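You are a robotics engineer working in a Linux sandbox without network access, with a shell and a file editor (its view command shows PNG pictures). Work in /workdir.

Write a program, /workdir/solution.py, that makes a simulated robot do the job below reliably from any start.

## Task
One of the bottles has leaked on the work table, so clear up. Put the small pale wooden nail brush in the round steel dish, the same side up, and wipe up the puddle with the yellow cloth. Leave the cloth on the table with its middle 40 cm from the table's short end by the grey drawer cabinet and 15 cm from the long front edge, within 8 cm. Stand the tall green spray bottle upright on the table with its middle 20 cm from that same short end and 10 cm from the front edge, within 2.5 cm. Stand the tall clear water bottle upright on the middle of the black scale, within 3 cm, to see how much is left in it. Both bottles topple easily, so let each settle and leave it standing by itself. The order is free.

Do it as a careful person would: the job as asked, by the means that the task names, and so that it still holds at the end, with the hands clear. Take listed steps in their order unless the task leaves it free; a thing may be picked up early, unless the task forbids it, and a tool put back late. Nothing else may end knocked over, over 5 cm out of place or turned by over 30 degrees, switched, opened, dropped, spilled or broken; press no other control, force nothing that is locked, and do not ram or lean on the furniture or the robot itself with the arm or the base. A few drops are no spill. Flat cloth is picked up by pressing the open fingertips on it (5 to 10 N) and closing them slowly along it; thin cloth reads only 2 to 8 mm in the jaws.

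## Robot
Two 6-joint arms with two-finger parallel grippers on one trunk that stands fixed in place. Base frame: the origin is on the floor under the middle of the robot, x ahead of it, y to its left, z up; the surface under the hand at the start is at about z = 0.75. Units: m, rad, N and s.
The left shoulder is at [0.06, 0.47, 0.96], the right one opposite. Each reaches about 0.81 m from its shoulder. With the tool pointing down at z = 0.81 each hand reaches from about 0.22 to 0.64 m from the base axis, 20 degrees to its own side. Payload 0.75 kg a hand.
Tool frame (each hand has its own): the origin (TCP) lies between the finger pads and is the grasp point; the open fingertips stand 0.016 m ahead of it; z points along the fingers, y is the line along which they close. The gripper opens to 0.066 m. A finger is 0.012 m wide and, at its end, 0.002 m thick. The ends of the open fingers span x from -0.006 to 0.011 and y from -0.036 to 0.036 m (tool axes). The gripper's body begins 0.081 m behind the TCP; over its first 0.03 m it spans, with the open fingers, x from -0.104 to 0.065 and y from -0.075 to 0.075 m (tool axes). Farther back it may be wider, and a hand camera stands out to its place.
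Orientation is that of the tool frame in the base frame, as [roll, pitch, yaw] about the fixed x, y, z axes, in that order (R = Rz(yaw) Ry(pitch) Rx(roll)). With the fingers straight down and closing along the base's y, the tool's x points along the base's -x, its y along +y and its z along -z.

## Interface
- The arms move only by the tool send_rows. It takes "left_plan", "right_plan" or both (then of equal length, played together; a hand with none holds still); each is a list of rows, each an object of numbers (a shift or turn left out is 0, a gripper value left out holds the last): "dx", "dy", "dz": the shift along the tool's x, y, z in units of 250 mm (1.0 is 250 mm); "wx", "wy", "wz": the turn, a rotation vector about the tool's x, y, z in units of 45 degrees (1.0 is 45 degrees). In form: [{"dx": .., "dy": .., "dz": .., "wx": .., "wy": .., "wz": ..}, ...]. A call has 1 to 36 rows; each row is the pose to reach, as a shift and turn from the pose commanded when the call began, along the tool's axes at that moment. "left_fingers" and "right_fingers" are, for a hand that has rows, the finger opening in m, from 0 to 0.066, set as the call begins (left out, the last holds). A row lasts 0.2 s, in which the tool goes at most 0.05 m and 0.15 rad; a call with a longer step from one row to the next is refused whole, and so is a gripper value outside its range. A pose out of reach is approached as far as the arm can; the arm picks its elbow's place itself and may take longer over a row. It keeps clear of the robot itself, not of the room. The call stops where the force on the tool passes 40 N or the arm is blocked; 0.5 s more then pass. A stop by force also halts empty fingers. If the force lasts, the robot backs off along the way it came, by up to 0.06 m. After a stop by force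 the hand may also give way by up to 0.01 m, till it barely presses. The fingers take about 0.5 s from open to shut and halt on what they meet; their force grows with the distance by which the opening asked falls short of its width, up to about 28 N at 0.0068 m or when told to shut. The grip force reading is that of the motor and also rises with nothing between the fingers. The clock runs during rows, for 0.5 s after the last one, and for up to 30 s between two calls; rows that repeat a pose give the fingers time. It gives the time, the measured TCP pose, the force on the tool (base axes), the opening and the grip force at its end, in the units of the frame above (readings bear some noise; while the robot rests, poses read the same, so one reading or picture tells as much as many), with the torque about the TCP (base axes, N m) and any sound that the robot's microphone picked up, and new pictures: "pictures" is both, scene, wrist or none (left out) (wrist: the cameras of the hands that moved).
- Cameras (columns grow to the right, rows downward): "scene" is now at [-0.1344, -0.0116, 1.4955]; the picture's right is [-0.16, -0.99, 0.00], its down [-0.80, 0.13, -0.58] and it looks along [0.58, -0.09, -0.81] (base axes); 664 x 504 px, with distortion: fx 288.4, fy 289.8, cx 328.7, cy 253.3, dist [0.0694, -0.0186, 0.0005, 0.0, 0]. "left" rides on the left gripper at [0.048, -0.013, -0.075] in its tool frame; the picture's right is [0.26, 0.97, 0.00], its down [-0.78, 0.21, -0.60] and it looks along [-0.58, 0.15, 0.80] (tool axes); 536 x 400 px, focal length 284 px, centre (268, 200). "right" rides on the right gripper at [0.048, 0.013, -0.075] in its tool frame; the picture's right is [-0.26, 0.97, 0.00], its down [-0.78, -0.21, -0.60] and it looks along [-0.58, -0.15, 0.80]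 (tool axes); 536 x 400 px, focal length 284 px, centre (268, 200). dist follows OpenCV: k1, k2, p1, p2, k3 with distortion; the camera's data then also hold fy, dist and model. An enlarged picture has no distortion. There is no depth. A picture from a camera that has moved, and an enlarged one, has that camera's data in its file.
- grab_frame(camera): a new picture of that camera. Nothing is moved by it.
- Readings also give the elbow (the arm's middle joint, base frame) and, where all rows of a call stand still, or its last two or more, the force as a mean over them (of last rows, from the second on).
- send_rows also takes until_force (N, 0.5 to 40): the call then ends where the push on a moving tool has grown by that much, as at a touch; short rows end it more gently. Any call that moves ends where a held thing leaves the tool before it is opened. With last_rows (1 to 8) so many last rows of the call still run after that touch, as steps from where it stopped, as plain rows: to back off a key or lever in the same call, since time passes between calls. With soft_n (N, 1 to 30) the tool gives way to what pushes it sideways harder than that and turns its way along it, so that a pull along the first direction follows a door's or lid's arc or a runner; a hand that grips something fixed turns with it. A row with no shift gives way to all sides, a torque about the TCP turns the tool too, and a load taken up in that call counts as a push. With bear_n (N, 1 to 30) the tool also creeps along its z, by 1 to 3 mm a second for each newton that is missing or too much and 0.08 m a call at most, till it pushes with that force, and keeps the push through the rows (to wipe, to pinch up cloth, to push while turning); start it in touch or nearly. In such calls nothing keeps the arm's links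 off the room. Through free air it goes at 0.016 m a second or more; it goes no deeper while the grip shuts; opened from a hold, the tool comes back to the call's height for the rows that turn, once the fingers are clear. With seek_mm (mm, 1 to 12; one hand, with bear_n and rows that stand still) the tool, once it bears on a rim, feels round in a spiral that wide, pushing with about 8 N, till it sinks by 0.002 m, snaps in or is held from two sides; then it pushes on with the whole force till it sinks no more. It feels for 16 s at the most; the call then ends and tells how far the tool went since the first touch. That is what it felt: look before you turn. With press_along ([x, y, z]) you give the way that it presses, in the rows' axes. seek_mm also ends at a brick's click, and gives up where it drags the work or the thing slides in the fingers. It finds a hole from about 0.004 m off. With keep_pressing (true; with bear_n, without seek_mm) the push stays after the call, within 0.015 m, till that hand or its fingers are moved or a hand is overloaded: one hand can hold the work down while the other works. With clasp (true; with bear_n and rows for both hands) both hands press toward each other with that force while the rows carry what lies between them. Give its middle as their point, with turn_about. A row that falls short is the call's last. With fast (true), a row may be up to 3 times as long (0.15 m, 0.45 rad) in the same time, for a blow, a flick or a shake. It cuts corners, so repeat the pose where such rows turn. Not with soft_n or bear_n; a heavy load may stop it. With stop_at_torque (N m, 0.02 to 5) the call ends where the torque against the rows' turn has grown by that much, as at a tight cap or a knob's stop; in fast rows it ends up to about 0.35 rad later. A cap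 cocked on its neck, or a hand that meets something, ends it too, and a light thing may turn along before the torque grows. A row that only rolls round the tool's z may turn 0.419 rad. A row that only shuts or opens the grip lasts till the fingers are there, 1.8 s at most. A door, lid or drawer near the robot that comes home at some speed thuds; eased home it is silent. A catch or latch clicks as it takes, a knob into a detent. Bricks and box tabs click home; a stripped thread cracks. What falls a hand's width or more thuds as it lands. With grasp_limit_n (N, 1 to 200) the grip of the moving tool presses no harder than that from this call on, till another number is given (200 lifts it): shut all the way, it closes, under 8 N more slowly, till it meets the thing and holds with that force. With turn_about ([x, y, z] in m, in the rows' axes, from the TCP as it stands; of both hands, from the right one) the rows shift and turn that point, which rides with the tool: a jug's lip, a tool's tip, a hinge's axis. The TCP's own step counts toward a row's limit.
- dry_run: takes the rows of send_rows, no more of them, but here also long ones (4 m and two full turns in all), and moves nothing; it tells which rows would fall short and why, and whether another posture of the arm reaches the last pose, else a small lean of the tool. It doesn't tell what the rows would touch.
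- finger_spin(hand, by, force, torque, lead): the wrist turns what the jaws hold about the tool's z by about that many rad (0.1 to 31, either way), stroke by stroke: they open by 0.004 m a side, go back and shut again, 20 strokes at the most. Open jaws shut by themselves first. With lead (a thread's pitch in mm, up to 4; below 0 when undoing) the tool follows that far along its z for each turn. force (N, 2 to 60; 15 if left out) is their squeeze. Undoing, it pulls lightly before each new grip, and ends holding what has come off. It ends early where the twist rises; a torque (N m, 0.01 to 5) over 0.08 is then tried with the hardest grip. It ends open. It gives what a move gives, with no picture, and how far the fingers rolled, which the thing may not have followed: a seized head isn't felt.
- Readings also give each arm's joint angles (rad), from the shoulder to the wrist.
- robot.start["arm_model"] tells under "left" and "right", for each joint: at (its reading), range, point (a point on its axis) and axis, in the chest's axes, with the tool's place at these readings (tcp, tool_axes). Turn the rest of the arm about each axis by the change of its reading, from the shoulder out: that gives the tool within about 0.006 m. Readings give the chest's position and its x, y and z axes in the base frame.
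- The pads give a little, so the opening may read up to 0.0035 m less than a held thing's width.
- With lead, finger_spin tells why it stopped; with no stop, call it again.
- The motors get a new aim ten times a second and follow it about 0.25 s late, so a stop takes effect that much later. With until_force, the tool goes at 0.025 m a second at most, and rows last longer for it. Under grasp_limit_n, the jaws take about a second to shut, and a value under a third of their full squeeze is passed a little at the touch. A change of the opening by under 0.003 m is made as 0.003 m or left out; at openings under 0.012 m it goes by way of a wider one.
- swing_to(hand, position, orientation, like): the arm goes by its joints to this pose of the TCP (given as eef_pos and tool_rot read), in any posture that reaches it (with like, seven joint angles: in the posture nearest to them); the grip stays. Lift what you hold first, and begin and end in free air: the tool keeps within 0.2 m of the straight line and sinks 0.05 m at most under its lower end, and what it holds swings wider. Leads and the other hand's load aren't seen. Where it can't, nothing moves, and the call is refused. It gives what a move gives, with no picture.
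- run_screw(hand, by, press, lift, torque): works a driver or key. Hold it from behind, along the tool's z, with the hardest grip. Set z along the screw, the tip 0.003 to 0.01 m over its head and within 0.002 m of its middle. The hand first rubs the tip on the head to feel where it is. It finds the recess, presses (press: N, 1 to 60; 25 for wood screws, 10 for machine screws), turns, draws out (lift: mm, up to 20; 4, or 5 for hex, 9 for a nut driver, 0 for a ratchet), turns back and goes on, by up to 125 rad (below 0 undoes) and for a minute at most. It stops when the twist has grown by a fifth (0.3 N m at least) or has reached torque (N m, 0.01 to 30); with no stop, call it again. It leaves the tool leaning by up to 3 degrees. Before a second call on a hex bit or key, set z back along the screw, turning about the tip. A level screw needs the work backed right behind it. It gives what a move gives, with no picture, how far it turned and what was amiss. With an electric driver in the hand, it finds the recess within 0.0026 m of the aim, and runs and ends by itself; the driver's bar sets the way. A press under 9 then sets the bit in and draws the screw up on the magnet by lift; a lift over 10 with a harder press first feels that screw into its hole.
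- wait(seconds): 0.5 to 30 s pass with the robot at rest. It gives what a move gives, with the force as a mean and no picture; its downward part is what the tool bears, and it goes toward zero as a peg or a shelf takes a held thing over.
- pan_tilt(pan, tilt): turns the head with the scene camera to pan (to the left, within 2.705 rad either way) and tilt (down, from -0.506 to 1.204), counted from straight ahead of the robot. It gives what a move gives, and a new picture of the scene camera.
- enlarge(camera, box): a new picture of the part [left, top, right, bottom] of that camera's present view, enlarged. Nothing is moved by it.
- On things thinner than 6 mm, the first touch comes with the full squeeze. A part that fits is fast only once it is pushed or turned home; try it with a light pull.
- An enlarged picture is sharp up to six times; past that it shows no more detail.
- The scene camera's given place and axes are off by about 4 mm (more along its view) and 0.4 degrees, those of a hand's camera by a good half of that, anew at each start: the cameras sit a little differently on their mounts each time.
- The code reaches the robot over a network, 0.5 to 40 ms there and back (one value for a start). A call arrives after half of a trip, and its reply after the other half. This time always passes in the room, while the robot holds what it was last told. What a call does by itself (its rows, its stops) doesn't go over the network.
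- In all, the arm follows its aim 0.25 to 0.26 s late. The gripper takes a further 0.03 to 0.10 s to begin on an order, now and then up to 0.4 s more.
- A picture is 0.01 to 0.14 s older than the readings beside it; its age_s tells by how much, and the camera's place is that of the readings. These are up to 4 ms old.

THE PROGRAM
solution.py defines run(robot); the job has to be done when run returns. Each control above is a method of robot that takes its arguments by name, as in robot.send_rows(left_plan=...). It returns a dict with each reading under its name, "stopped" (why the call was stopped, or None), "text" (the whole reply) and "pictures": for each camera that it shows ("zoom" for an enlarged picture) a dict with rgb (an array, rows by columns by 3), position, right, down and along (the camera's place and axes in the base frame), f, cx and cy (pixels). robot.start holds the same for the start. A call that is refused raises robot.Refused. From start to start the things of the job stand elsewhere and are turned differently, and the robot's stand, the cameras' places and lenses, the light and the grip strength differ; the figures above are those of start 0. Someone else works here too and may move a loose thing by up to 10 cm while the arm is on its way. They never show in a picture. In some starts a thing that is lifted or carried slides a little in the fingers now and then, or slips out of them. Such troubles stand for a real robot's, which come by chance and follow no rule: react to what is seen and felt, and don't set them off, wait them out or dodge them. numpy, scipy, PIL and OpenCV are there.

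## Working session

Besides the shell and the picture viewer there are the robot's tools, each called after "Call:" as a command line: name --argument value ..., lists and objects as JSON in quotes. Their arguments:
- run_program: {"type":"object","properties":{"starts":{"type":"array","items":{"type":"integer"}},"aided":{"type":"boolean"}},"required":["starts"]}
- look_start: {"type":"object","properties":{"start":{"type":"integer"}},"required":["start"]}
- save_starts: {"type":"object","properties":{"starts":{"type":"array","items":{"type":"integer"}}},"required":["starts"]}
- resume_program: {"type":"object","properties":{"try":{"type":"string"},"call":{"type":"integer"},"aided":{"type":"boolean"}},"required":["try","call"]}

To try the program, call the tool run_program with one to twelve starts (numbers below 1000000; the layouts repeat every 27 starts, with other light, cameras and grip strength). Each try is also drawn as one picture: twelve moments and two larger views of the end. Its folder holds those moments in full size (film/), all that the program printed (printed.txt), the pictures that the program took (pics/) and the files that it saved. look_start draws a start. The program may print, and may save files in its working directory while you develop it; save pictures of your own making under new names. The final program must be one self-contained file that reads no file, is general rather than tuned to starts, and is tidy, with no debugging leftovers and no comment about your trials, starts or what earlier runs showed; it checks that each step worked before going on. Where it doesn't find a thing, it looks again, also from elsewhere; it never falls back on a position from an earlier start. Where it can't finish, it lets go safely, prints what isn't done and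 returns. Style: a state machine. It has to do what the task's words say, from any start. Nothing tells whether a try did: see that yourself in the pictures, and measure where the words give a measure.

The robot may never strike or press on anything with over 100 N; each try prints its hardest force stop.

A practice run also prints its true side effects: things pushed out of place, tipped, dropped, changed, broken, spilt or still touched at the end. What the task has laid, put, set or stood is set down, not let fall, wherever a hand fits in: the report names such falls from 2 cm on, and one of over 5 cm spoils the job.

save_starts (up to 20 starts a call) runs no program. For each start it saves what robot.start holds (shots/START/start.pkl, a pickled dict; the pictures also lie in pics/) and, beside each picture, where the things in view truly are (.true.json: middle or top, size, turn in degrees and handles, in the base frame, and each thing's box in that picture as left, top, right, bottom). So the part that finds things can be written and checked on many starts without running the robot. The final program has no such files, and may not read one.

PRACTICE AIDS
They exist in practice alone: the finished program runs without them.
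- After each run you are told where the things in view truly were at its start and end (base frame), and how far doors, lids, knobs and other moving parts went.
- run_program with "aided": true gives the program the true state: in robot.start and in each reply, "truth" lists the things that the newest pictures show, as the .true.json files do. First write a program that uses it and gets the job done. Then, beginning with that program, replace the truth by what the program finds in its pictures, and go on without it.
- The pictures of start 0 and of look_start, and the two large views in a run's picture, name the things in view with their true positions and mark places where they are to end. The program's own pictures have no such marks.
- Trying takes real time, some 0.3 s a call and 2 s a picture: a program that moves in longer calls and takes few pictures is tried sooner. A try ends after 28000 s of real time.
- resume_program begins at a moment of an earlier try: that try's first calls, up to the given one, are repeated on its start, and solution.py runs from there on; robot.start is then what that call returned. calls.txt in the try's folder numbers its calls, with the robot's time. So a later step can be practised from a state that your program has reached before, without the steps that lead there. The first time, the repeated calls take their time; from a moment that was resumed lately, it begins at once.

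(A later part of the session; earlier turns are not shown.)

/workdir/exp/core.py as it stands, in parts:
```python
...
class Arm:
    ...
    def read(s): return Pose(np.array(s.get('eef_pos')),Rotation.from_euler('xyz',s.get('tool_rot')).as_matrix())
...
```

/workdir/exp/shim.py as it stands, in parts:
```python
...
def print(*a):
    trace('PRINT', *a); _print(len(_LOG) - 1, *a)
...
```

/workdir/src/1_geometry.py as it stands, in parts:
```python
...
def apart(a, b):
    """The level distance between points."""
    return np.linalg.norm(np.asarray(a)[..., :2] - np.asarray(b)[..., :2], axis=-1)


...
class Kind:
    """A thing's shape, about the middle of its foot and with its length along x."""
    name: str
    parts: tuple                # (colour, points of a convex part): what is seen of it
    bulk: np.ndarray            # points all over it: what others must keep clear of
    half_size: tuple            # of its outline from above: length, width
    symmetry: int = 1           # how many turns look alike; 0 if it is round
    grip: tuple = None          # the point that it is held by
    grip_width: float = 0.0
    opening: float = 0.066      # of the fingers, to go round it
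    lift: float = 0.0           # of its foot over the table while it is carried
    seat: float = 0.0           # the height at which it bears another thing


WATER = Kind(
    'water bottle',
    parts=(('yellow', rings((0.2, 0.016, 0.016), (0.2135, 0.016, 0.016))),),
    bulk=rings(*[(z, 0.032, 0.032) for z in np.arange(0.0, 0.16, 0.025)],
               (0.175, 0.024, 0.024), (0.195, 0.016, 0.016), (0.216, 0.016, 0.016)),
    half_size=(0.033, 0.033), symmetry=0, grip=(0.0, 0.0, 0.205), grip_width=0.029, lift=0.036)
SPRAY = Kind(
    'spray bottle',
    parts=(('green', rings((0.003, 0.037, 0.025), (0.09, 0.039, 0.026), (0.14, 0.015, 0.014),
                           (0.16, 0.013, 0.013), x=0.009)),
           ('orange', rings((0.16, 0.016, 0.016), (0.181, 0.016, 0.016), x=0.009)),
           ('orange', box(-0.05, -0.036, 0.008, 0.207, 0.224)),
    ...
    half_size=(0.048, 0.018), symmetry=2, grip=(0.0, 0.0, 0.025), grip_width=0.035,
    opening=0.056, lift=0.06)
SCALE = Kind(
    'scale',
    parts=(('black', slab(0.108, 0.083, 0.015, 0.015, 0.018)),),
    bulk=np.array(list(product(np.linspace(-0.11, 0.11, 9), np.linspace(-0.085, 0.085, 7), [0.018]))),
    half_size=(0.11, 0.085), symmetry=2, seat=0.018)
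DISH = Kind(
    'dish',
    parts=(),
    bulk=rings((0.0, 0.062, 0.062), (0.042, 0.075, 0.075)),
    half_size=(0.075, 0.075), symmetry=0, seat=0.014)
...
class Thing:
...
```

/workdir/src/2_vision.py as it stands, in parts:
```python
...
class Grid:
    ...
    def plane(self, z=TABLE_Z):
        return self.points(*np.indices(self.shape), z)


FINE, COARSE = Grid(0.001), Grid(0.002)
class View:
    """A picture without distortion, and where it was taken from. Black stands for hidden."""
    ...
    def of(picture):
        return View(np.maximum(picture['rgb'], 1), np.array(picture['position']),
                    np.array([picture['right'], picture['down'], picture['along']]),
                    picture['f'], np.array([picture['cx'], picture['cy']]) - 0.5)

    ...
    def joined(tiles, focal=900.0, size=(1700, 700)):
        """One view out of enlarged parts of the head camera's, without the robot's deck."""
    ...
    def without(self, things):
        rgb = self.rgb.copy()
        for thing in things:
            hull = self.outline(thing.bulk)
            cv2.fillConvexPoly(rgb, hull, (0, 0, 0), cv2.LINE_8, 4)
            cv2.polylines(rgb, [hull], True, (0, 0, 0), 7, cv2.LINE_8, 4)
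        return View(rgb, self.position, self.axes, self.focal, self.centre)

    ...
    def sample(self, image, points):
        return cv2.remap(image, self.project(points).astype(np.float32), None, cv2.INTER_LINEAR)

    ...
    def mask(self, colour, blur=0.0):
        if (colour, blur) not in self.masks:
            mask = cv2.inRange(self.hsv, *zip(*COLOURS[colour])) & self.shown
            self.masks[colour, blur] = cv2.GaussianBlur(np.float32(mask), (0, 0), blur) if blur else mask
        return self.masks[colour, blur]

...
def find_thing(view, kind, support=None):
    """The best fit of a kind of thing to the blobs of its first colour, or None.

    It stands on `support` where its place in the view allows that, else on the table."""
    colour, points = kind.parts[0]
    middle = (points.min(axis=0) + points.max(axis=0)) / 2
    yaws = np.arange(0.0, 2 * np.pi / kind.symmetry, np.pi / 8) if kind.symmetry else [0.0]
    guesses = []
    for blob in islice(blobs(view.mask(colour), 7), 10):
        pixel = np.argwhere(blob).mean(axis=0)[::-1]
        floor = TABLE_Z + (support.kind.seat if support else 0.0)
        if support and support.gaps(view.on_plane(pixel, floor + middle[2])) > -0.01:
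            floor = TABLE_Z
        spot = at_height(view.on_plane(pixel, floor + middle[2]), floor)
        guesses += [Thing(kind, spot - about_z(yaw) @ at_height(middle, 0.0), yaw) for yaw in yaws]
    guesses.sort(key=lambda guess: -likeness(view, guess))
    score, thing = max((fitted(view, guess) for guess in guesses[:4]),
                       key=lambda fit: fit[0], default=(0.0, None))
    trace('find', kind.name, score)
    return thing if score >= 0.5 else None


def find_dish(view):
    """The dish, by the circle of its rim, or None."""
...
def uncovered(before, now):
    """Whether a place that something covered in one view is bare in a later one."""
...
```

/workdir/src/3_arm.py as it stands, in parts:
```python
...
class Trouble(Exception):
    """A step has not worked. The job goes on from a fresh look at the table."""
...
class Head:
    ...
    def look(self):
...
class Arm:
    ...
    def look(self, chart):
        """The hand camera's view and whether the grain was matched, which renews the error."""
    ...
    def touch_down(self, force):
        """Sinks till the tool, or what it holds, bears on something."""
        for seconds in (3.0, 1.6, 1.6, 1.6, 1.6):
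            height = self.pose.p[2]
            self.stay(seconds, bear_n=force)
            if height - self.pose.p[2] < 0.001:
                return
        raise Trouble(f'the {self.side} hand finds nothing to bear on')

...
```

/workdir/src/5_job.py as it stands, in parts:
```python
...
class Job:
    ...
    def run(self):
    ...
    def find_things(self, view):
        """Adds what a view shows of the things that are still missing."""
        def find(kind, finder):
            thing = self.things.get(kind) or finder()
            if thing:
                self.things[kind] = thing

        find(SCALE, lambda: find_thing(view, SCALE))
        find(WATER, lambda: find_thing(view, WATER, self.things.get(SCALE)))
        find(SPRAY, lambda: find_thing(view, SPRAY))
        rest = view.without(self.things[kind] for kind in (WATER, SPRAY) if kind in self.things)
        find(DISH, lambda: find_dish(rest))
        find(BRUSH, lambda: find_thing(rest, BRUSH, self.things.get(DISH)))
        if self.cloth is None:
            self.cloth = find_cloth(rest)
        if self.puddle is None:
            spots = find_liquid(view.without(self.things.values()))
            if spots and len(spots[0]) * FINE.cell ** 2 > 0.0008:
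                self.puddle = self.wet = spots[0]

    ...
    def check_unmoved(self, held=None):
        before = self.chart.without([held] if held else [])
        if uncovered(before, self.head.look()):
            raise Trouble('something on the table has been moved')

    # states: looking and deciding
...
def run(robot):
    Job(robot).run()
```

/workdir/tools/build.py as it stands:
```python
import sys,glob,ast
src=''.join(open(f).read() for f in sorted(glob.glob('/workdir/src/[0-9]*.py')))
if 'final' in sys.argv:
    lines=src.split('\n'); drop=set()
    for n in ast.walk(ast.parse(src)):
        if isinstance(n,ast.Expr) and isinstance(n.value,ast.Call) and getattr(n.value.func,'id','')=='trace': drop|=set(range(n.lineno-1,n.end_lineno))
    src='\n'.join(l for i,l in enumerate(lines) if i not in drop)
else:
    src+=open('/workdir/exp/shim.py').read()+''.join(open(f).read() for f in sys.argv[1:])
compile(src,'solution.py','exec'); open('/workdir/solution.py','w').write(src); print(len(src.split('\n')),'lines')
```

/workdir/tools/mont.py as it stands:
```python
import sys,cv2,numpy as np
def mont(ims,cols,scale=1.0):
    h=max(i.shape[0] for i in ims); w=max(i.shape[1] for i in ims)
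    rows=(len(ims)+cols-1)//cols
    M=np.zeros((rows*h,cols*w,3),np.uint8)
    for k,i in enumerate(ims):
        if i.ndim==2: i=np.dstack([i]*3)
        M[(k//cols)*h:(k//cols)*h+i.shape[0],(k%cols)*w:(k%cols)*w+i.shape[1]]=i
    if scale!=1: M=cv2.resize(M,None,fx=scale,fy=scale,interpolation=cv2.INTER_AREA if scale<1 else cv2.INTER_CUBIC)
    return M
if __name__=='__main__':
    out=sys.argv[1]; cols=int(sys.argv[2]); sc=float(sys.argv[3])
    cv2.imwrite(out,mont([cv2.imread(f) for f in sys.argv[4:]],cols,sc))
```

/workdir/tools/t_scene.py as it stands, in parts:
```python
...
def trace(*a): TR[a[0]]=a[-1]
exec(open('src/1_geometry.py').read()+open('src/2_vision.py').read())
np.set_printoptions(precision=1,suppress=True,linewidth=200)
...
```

View /workdir/runs/010_start7/film.png

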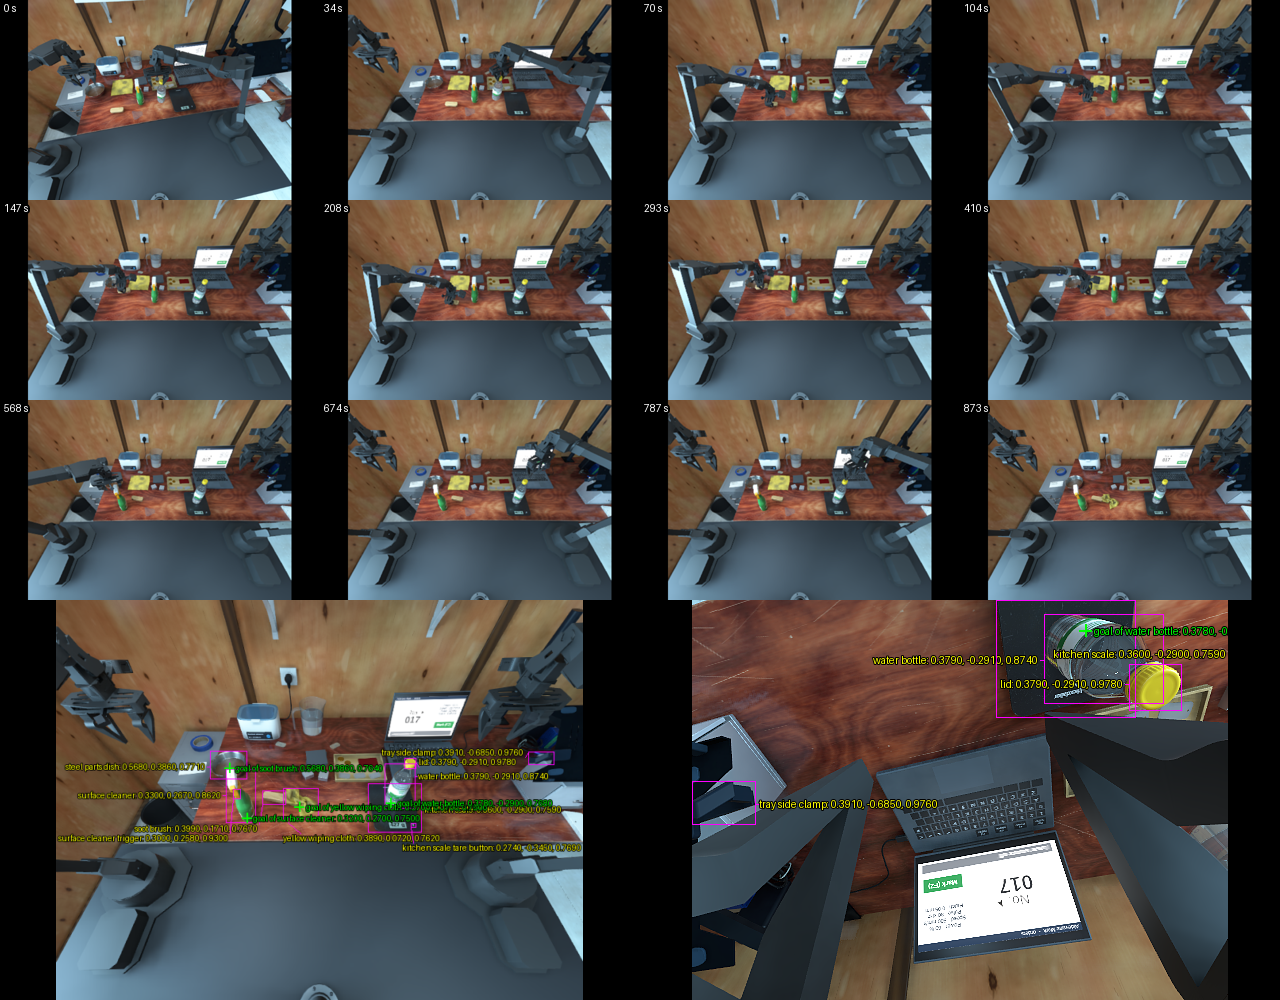

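```bash
cd /workdir && cat tools/pics.py tools/common.py tools/data.py; grep -v ' at ' runs/010_start7/trace.txt | cut -c1-200 | awk '$1>=355 && $1<=420 || $1>=492' | grep -v 'marks' | head -130
```

```text
import sys; sys.path.insert(0,'tools')
from common import *; from mont import mont
# run cams cols scale [from to]
log=pickle.load(open(f'runs/{sys.argv[1]}/log.pkl','rb'))
a,b=(int(sys.argv[5]),int(sys.argv[6])) if len(sys.argv)>5 else (1,9999)
ims=[]
for i,e in enumerate(log):
    if not a<=i<=b: continue
    for c,p in e[2].get('pictures',{}).items():
        if c in sys.argv[2].split(','):
            im=p['rgb'][...,::-1].copy(); cv2.putText(im,str(i),(5,25),0,0.9,(255,255,0),2); ims.append(im)
cv2.imwrite('v/a.png',mont(ims,int(sys.argv[3]),float(sys.argv[4])))
import json,pickle,numpy as np,cv2
def load(s):
    d=pickle.load(open(f'/workdir/shots/{s}/start.pkl','rb'))
    T={}
    for c in ['scene','left','right']:
        for t in json.load(open(f'/workdir/shots/{s}/pics/000_{c}.true.json'))['things']:
            T.setdefault(t['name'],t)
    return d,T
def project(p,P):
    P=np.asarray(P,float)-p['position']
    z=P@p['along']; x=P@p['right']/z; y=P@p['down']/z
    if 'dist' in p:
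        k1,k2,p1,p2,k3=p['dist']; r2=x*x+y*y
        k=1+k1*r2+k2*r2**2+k3*r2**3
        x,y=x*k+2*p1*x*y+p2*(r2+2*x*x), y*k+p1*(r2+2*y*y)+2*p2*x*y
    return np.stack([p['cx']+p['f']*x,p['cy']+p.get('fy',p['f'])*y],-1)
def top(p,x0,x1,y0,y1,z=0.75,res=0.002):
    xs=np.arange(x1,x0,-res); ys=np.arange(y1,y0,-res)
    X,Y=np.meshgrid(xs,ys,indexing='ij')
    uv=project(p,np.stack([X,Y,np.full_like(X,z)],-1)).astype(np.float32)
    return cv2.remap(p['rgb'],uv[...,0]-0.5,uv[...,1]-0.5,cv2.INTER_CUBIC)
import sys,glob,pickle,numpy as np,cv2
sys.path.insert(0,'/workdir/exp'); sys.path.insert(0,'/workdir/tools')
from mont import mont
def runs():
    for fn in sorted(glob.glob('/workdir/runs/006*/log.pkl')):
        yield fn.split('/')[-2], pickle.load(open(fn,'rb'))
def truth_upto(log,i):
    T={}
    for n,k,o in log[:i+1]:
        tr=o.get('truth')
        for t in (tr['things'] if isinstance(tr,dict) else tr or []): T[t['name']]=t
    return T
def mosaic(View,log):
    F=900.; C=np.array([800.,400.]); M=np.zeros((620,1600,3),np.uint8)
    for i,(n,k,o) in enumerate(log):
        if n=='enlarge':
            z=View.of(o['pictures']['zoom']); k=F/z.f; last=i
            cv2.warpAffine(z.rgb,np.c_[k*np.eye(2),C-k*z.centre],M.shape[1::-1],M,cv2.INTER_LINEAR,cv2.BORDER_TRANSPARENT)
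    return View(M,z.position,z.axes,F,C),truth_upto(log,last)
355 TRUTH soot brush [0.391 0.179 0.83 ] 78.000 9 [0.804, 0.855]
355 PRINT set_down: something on the table has been moved
355 state recover
356 TRUTH soot brush [0.395 0.175 0.817] 78.000 11 [0.791, 0.843]
357 TRUTH soot brush [0.396 0.175 0.802] 78.000 11 [0.776, 0.828]
358 TRUTH soot brush [0.395 0.175 0.787] 78.000 11 [0.761, 0.813]
359 TRUTH soot brush [0.395 0.175 0.775] 78.000 11 [0.749, 0.801]
361 TRUTH soot brush [0.399 0.171 0.767] 78.000 0 [0.75, 0.784]
364 state survey
368 find scale 0.625
368 find water bottle 0.783
368 find spray bottle 0.659
368 find dish 0.636
368 find brush 0.888
368 things {'scale': (array([0.2903, 0.574 , 0.75  ]), 47.00824859683703), 'water bottle': (array([ 0.4019, -0.3069,  0.75  ]), 0.0), 'spray bottle': (array([0.403, 0.029, 0.75 ]), -0.0574033749977464
368 state choose
368 state approach
368 move spray bottle left [0.412 0.029 0.957] -0.001 0.300 [0.3342 0.2701 0.957 ] 0.299 3 0.713
370 look left True [ 0.4763 -0.0296  0.7325] [ 5.1655 -2.7342  2.261 ]
373 uncovered 0
375 look left True [ 0.4843 -0.0248  0.6317] [ 5.1077 -2.4822  1.8998]
375 refit 0.770 [0.9385 0.9466 0.    ] 2.385
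378 look left True [ 0.4737 -0.0288  0.6376] [ 4.9103 -2.5895  1.8492]
378 refit 0.774 [-0.1101 -0.6765  0.    ] -1.560
381 look left True [0.4687 0.0935 0.5919] [ 5.7616 -3.3951  2.2035]
381 refit 0.748 [ 0.0789 -0.0862  0.    ] 1.611
381 state grasp
383 state carry
384 TRUTH surface cleaner [0.4   0.038 0.878] 0.000 1 [0.765, 0.991]
385 TRUTH surface cleaner [0.401 0.034 0.887] 0.000 1 [0.774, 1.0]
386 TRUTH surface cleaner [0.359 0.047 0.871] 3.000 1 [0.758, 0.984]
387 TRUTH surface cleaner [0.314 0.052 0.882] 6.000 1 [0.769, 0.996]
388 TRUTH surface cleaner [0.272 0.062 0.884] 8.000 1 [0.771, 0.997]
389 TRUTH surface cleaner [0.281 0.102 0.882] 10.000 1 [0.769, 0.995]
390 TRUTH surface cleaner [0.292 0.147 0.883] 12.000 1 [0.77, 0.996]
391 TRUTH surface cleaner [0.301 0.187 0.882] 13.000 0 [0.769, 0.994]
392 TRUTH surface cleaner [0.312 0.23  0.882] 15.000 0 [0.769, 0.995]
393 TRUTH surface cleaner [0.321 0.273 0.881] 17.000 0 [0.768, 0.994]
393 state set_down
394 look left True [ 0.6839 -0.0375  0.3612] [ 3.7988 -4.1832  0.8303]
397 uncovered 0
399 TRUTH surface cleaner [0.326 0.27  0.873] 17.000 2 [0.759, 0.987]
400 TRUTH surface cleaner [0.326 0.27  0.864] 17.000 2 [0.75, 0.978]
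402 down [1.8119 0.1284 2.2303]
403 TRUTH surface cleaner [0.329 0.268 0.863] 17.000 0 [0.75, 0.975]
406 state survey
410 find scale 0.624
410 find water bottle 0.782
410 find spray bottle 0.670
410 find dish 0.666
410 find brush 0.906
410 things {'scale': (array([0.2902, 0.5734, 0.75  ]), 47.191688401767095), 'water bottle': (array([ 0.4018, -0.3068,  0.75  ]), 0.0), 'spray bottle': (array([0.3309, 0.2641, 0.75  ]), 17.589158716364
410 state choose
410 state approach
410 move water bottle right [ 0.4018 -0.3068  0.955 ] 0.524 0.000 [ 0.316 -0.048  0.955] 0.524 2 0.026
412 look right True [2.5216 0.1835 1.9365] [ 0.7304 -3.6882  3.5503]
415 uncovered 0
417 look right True [2.4794 0.2214 1.7765] [ 0.589  -3.7115  3.2759]
417 refit 0.798 [-10.3085  15.3239   0.    ] 0.000
417 PRINT approach: the water bottle is no longer where it was
417 state recover
492 look right True [2.3963 0.1816 1.771 ] [ 0.6234 -3.4628  3.1516]
492 refit 0.796 [-11.2446  15.7521   0.    ] 0.000
492 PRINT approach: the water bottle is no longer where it was
492 state recover
496 state survey
500 find scale 0.625
500 find water bottle 0.781
500 find spray bottle 0.671
500 find dish 0.668
500 find brush 0.906
500 things {'scale': (array([0.2894, 0.5731, 0.75  ]), 47.14425746110151), 'water bottle': (array([ 0.402 , -0.3068,  0.75  ]), 0.0), 'spray bottle': (array([0.3297, 0.2638, 0.75  ]), 17.5076641411389
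500 state choose
500 state pinch
500 move cloth left [0.598 0.172 0.768] -0.506 0.300 [0.2958 0.0687 0.768 ] -1.963 2 0.000
502 look left True [0.5604 0.1485 0.5759] [ 0.7702 -3.2576 -0.0217]
505 uncovered 0
508 look left False [0.5604 0.1485 0.5759] [ 0.7702 -3.2576 -0.0217]
508 under 1.000
509 TRUTH yellow wiping cloth [0.601 0.176 0.751] None None None
511 TRUTH yellow wiping cloth [0.603 0.176 0.756] None None None
513 TRUTH yellow wiping cloth [0.59 0.18 0.83] None None None
514 look left False [0.5604 0.1485 0.5759] [ 0.7702 -3.2576 -0.0217]
514 cloth 0.750 0.003
515 TRUTH yellow wiping cloth [0.305 0.077 0.874] None None None
515 state wipe
516 TRUTH yellow wiping cloth [0.299 0.076 0.873] None None None
517 look left True [0.5611 0.5557 0.2665] [-0.7858  1.1065  2.5538]
517 cloth 0.700 0.003
518 TRUTH yellow wiping cloth [0.3   0.075 0.763] None None None
519 TRUTH yellow wiping cloth [0.299 0.075 0.76 ] None None None
522 TRUTH yellow wiping cloth [0.3   0.056 0.758] None None None
523 TRUTH yellow wiping cloth [0.28  0.057 0.757] None None None
524 TRUTH yellow wiping cloth [0.275 0.084 0.756] None None None
524 state inspect
525 TRUTH yellow wiping cloth [0.451 0.067 0.854] None None None
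526 look left True [ 1.2637  0.8243 -0.0754] [ 3.5302 -1.0712  1.2459]
526 cloth 0.650 0.003
529 wet []
529 state lay_down
530 TRUTH yellow wiping cloth [0.381 0.077 0.853] None None None
531 look left False [ 1.2637  0.8243 -0.0754] [ 3.5302 -1.0712  1.2459]
531 cloth 0.750 0.003
532 TRUTH yellow wiping cloth [0.385 0.072 0.769] None None None
533 TRUTH yellow wiping cloth [0.383 0.073 0.763] None None None
534 TRUTH yellow wiping cloth [0.382 0.072 0.76 ] None None None
537 TRUTH yellow wiping cloth [0.39  0.071 0.762] None None None
539 state survey
543 find scale 0.624
543 find water bottle 0.780
543 find spray bottle 0.673
543 find dish 0.673
543 find brush 0.865
543 things {'scale': (array([0.2898, 0.5729, 0.75  ]), 47.344998672356404), 'water bottle': (array([ 0.4019, -0.307 ,  0.75  ]), 0.0), 'spray bottle': (array([0.3308, 0.2641, 0.75  ]), 17.572458519287
543 state choose
543 state finish
543 PRINT Not done: the brush is not in its place; the water bottle is not in its place.
543 cpu 204.634
```

```bash
cd /workdir && cat > tools/lib.py <<'E'
import sys,glob,pickle,numpy as np,cv2
sys.path.insert(0,'/workdir/tools')
from mont import mont
def program(verbose=False):
    src=''.join(open(f).read() for f in sorted(glob.glob('/workdir/src/[0-9]*.py')))
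    import types; m=types.ModuleType('prog'); sys.modules['prog']=m
    m.trace=(lambda *a: print('   ',*a)) if verbose else (lambda *a: None)
    exec(compile(src,'prog','exec'),m.__dict__); return m
def load(run):
    fn=glob.glob(f'/workdir/runs/{run}*/log.pkl')[0] if not run.endswith('.pkl') else run
    if run[-1].isdigit() and '_' in run: fn=f'/workdir/runs/{run}/log.pkl'
    return pickle.load(open(fn,'rb'))
def pic(p):
    if 'rgb' not in p: p['rgb']=cv2.imdecode(p['jpg'],1)
    return p
def head(P,log,i):
    "joined head view ending at call i"
    assert all(log[j][0]=='enlarge' for j in (i-2,i-1,i)), [log[j][0] for j in (i-2,i-1,i)]
    return P.View.joined([P.View.of(pic(log[j][2]['pictures']['zoom'])) for j in (i-2,i-1,i)])
def heads(log):
    out=[];n=0
    for i,e in enumerate(log):
        n=n+1 if e[0]=='enlarge' else 0
        if n and n%3==0: out.append(i)
    return out
def truth(log,i):
    T={}
    for n,k,o in log[:i+1]:
        tr=o.get('truth')
        for t in (tr['things'] if isinstance(tr,dict) else tr or []): T[t['name']]=t
    return T
def save(name,rgb): cv2.imwrite(f'/workdir/v/{name}.png',np.ascontiguousarray(rgb[...,::-1]))
E
cat > tools/pics.py <<'E'
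import sys; sys.path.insert(0,'/workdir/tools')
from lib import *
# run cams cols scale [from to | i,j,k]
log=load(sys.argv[1])
sel=range(int(sys.argv[5]),int(sys.argv[6])+1) if len(sys.argv)>6 else [int(x) for x in sys.argv[5].split(',')] if len(sys.argv)>5 else range(1,9999)
ims=[]
for i,e in enumerate(log):
    if i not in sel: continue
    for c,p in e[2].get('pictures',{}).items():
        if c in sys.argv[2].split(','):
            im=pic(p)['rgb'][...,::-1].copy(); cv2.putText(im,str(i),(5,25),0,0.9,(255,255,0),2); ims.append(im)
cv2.imwrite('/workdir/v/a.png',mont(ims,int(sys.argv[3]),float(sys.argv[4])))
E
cat > /tmp/a.py <<'E'
import sys; sys.path.insert(0,'/workdir/tools')
from lib import *
P=program(True); log=load('010_start7')
a=head(P,log,48); b=head(P,log,75)
br=P.find_thing(a,P.BRUSH)
before=a.without([br]); plane=P.COARSE.plane()
cov=before.sample(before.shown&~before.mask('reddish'),plane); u=cov&b.sample(b.mask('wood'),plane)
A=before.sample(before.rgb,plane); B=b.sample(b.rgb,plane); C=B.copy(); C[u>0]=(0,255,255)
save('a',np.vstack([np.hstack([A,B]),np.hstack([C,0*C])]))
save('b',a.rgb)
E
python /tmp/a.py
```

```text
    find brush 0.8924402268685079
```

View /workdir/v/a.png

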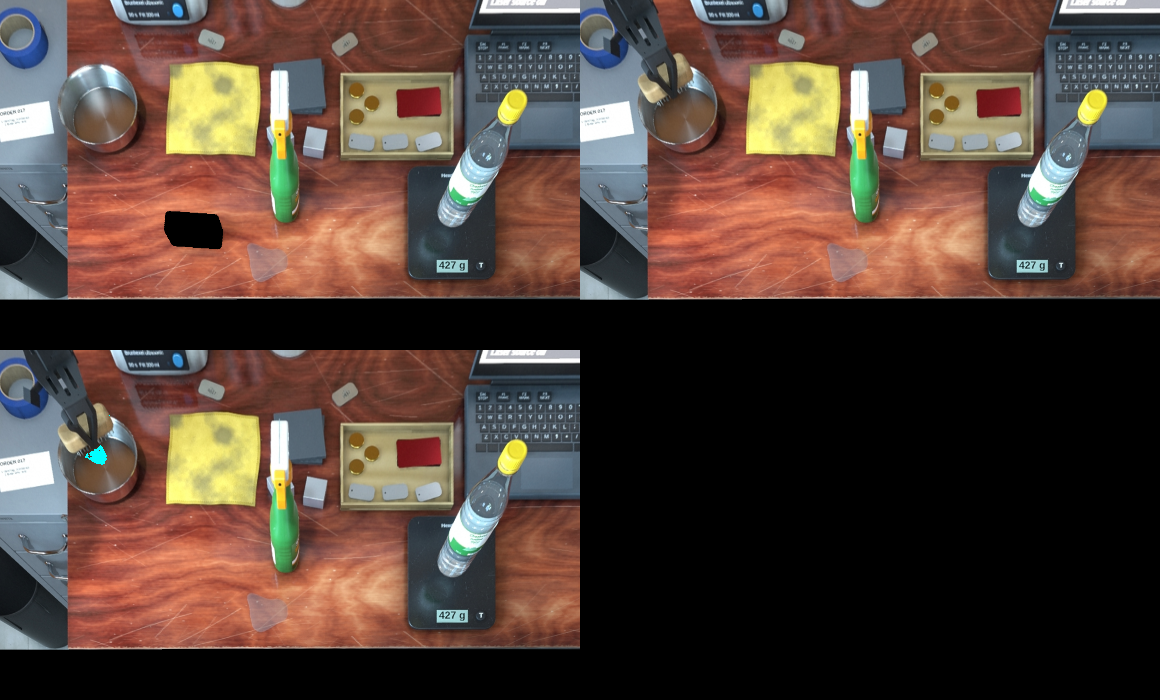

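View /workdir/v/b.png

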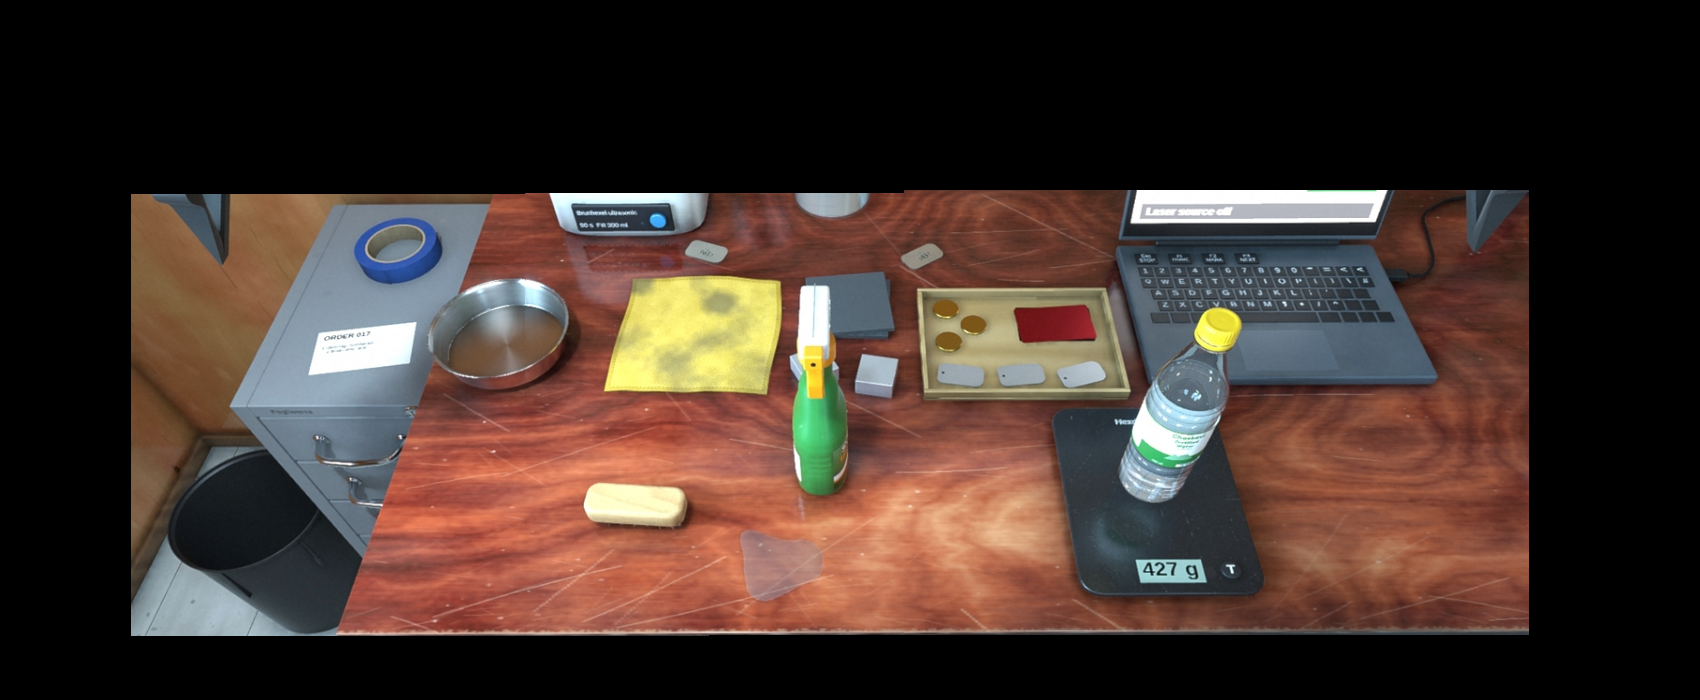

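```bash
cd /workdir && cut -c1-200 runs/010_start7/trace.txt | awk '$1>=336 && $1<=362' | grep -v marks; python - <<'E'
import sys; sys.path.insert(0,'tools')
from lib import *
log=load('010_start7')
for i in range(336,362):
    o=log[i][2]
    if log[i][0]=='send_rows': print(i,o['time_s'],o['left_finger_gap'],o['left_gripper_force'],o['left_ft_force'],{k:v for k,v in log[i][1].items() if 'plan' not in k and k!='press_along'})
E
```

```text
336 TRUTH soot brush [0.39  0.179 0.767] 78.000 0 [0.75, 0.784]
336 at left [0.3894 0.1785 0.773 ] [-1.0997 -0.1988 -1.8   ] 0.034
337 at left [0.3894 0.1785 0.773 ] [0. 0. 0.] 0.034
337 state carry
338 TRUTH soot brush [0.384 0.184 0.81 ] 79.000 8 [0.787, 0.834]
338 at left [0.3839 0.1828 0.8175] [ -5.4998   4.3006 -17.476 ] 0.034
339 TRUTH soot brush [0.39  0.18  0.828] 79.000 9 [0.804, 0.852]
339 at left [0.389  0.179  0.8356] [-0.4     0.4999  0.624 ] 0.034
340 TRUTH soot brush [0.418 0.212 0.83 ] 87.000 9 [0.805, 0.854]
340 at left [0.4178 0.2104 0.8375] [-1.7127 -1.9809  2.524 ] 0.034
341 TRUTH soot brush [0.452 0.247 0.836] 96.000 10 [0.811, 0.862]
341 at left [0.4516 0.2454 0.8438] [ 1.9799 -0.869   8.824 ] 0.034
342 TRUTH soot brush [0.482 0.28  0.832] 104.000 9 [0.808, 0.857]
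342 at left [0.4817 0.2787 0.8398] [ 1.9793 -1.55    4.824 ] 0.034
343 TRUTH soot brush [0.509 0.315 0.827] 113.000 9 [0.803, 0.852]
343 at left [0.5091 0.3137 0.8348] [-0.7161 -0.4286 -0.176 ] 0.034
344 TRUTH soot brush [0.54  0.349 0.829] 121.000 10 [0.803, 0.854]
344 at left [0.54   0.3475 0.8348] [ 0.0929 -0.6029 -0.176 ] 0.033
345 TRUTH soot brush [0.569 0.383 0.829] 130.000 9 [0.804, 0.854]
345 at left [0.5687 0.3823 0.8351] [-1.2948  0.3271  0.124 ] 0.033
345 state set_down
346 look left False [0.6377 0.3631 0.0556] [-0.5569 -0.2712  0.624 ]
349 uncovered 9.400
350 TRUTH soot brush [0.539 0.352 0.813] 122.000 8 [0.789, 0.837]
350 at left [0.5397 0.3508 0.819 ] [ -0.3468   2.9298 -15.976 ] 0.033
351 TRUTH soot brush [0.51  0.316 0.83 ] 112.000 10 [0.805, 0.855]
351 at left [0.5097 0.3151 0.8359] [-0.3968  1.4426  0.924 ] 0.033
352 TRUTH soot brush [0.481 0.281 0.829] 104.000 10 [0.804, 0.854]
352 at left [0.4807 0.2797 0.835 ] [0.5578 0.1591 0.024 ] 0.033
353 TRUTH soot brush [0.451 0.247 0.83 ] 95.000 10 [0.804, 0.855]
353 at left [0.4506 0.2456 0.8354] [0.418  0.2778 0.424 ] 0.033
354 TRUTH soot brush [0.421 0.213 0.829] 86.000 9 [0.804, 0.854]
354 at left [0.4197 0.2112 0.8345] [-0.5155 -0.0003 -0.476 ] 0.033
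355 TRUTH soot brush [0.391 0.179 0.83 ] 78.000 9 [0.804, 0.855]
355 at left [0.3899 0.1779 0.8354] [-0.3428  0.8197  0.424 ] 0.033
355 PRINT set_down: something on the table has been moved
355 state recover
356 TRUTH soot brush [0.395 0.175 0.817] 78.000 11 [0.791, 0.843]
356 at left [0.3938 0.174  0.8225] [  3.9001  -3.8995 -12.9   ] 0.033
357 TRUTH soot brush [0.396 0.175 0.802] 78.000 11 [0.776, 0.828]
357 at left [0.3944 0.1737 0.8076] [  0.5999  -0.3002 -14.9   ] 0.033
358 TRUTH soot brush [0.395 0.175 0.787] 78.000 11 [0.761, 0.813]
358 at left [0.3937 0.1741 0.7928] [ -0.6999   0.4002 -14.8   ] 0.033
359 TRUTH soot brush [0.395 0.175 0.775] 78.000 11 [0.749, 0.801]
359 at left [0.3943 0.1734 0.7802] [  0.6     -0.6998 -12.6   ] 0.033
360 at left [0.3944 0.1729 0.7795] [ 0.1001 -0.4996 -0.7   ] 0.033
361 TRUTH soot brush [0.399 0.171 0.767] 78.000 0 [0.75, 0.784]
361 at left [0.394  0.1726 0.7795] [-0.3998 -0.2993  0.    ] 0.045
362 at left [0.3938 0.1725 0.7796] [-0.1999 -0.0997  0.1   ] 0.056
336 468.0 0.0338 13.5 [-0.4, -0.6, 4.2] {'grasp_limit_n': 15, 'left_fingers': 0.0}
337 468.9 0.0337 32.5 [0.2, 0.0, 6.1] {'grasp_limit_n': 200, 'left_fingers': 0.0}
338 471.0 0.034 33.1 [-1.3, 0.8, -9.9] {}
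339 472.4 0.034 32.8 [-0.6, 0.5, -8.7] {}
340 474.1 0.034 33.1 [-0.4, -0.9, -5.7] {}
341 476.0 0.034 33.3 [-7.3, 4.3, 0.5] {}
342 477.7 0.034 32.5 [-14.1, 5.4, -0.2] {}
343 479.5 0.034 32.6 [-4.3, 0.5, 3.2] {}
344 481.2 0.0333 31.3 [-15.9, 2.5, 1.0] {}
345 482.9 0.0333 30.6 [-16.1, 0.5, 1.1] {}
350 485.0 0.0331 31.5 [18.3, -4.1, -4.5] {}
351 487.0 0.0331 32.0 [15.9, -4.1, -5.5] {}
352 488.7 0.0331 31.5 [16.0, -5.5, -4.0] {}
353 490.4 0.0331 31.5 [10.2, -3.5, -7.0] {}
354 492.1 0.0331 31.2 [9.2, -5.4, -6.8] {}
355 493.9 0.0331 31.7 [9.8, -8.0, -4.3] {}
356 497.4 0.0331 31.5 [2.1, -0.3, 4.4] {'bear_n': 3}
357 499.5 0.0331 31.1 [1.4, -0.6, 4.9] {'bear_n': 3}
358 501.6 0.0331 31.0 [0.5, 0.5, 4.6] {'bear_n': 3}
359 503.7 0.0331 30.9 [1.4, -0.6, 8.0] {'bear_n': 3}
360 505.8 0.0331 31.4 [-0.1, 1.1, 8.2] {'bear_n': 3}
361 508.6 0.0452 0.1 [2.9, -3.1, 0.9] {'left_fingers': 0.045000000000000005}
```

```bash
cd /workdir && python - <<'E'
import re
def sub(f,a,b,n=1):
    s=open(f).read(); assert s.count(a)==n,(f,a,s.count(a)); open(f,'w').write(s.replace(a,b))
J='src/5_job.py'; A='src/3_arm.py'; G='src/1_geometry.py'; V='src/2_vision.py'
sub(J,"""        find(SCALE, lambda: find_thing(view, SCALE))
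""","""        find(SCALE, lambda: find_thing(view.without([find_thing(view, WATER)]), SCALE))
""")
sub(J,"""        rest = view.without(self.things[kind] for kind in (WATER, SPRAY) if kind in self.things)
""","""        rest = view.without([self.things.get(WATER), self.things.get(SPRAY)])
""")
sub(V,"        for thing in things:\n","        for thing in filter(None, things):\n")
sub(V,"return thing if score >= 0.5 else None","return thing if score >= kind.least_likeness else None")
sub(G,"""    seat: float = 0.0           # the height at which it bears another thing
""","""    seat: float = 0.0           # the height at which it bears another thing
    least_likeness: float = 0.5
""")
sub(G,"symmetry=2, seat=0.018)","symmetry=2, seat=0.018, least_likeness=0.7)")
sub(J,"""        before = self.chart.without([held] if held else [])
        if uncovered(before, self.head.look()):
            raise Trouble('something on the table has been moved')
""","""        \"\"\"The dish mirrors what passes over it, so it is judged by its rim alone.\"\"\"
        now, dish = self.head.look(), self.things.get(DISH)
        dish_now = find_dish(now)
        if (uncovered(self.chart.without([held, dish]), now)
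                or dish and dish_now and apart(dish.foot, dish_now.foot) > 0.015):
            raise Trouble('something on the table has been moved')
""")
sub(A,"for seconds in (3.0, 1.6, 1.6, 1.6, 1.6):","for seconds in [3.0] + [1.6] * 12:")
sub(G,"opening=0.056, lift=0.06)","opening=0.056, lift=0.064)")
E
python tools/build.py && cat > /tmp/a.py <<'E'
import sys; sys.path.insert(0,'/workdir/tools')
from lib import *
P=program(True); log=load('010_start7')
a=head(P,log,48)
print(P.find_thing(a.without([P.find_thing(a,P.WATER)]),P.SCALE).foot)
for i in (75,119,349,397,373,505,53): print(i,(P.find_dish(head(P,log,i)) or P.Thing(P.DISH,None)).foot)
E
python /tmp/a.py
```

```text
1295 lines
    find water bottle 0.7839421006948216
    find scale 0.7659460294878551
[ 0.36378584 -0.29540779  0.75      ]
    find dish 0.39416897
75 None
    find dish 0.4324315
119 None
    find dish 0.4444921
349 None
    find dish 0.34571815
397 None
    find dish 0.6806586
373 [0.57  0.382 0.75 ]
    find dish 0.58750975
505 [0.572 0.382 0.75 ]
    find dish 0.45736322
53 [0.57  0.382 0.75 ]
```

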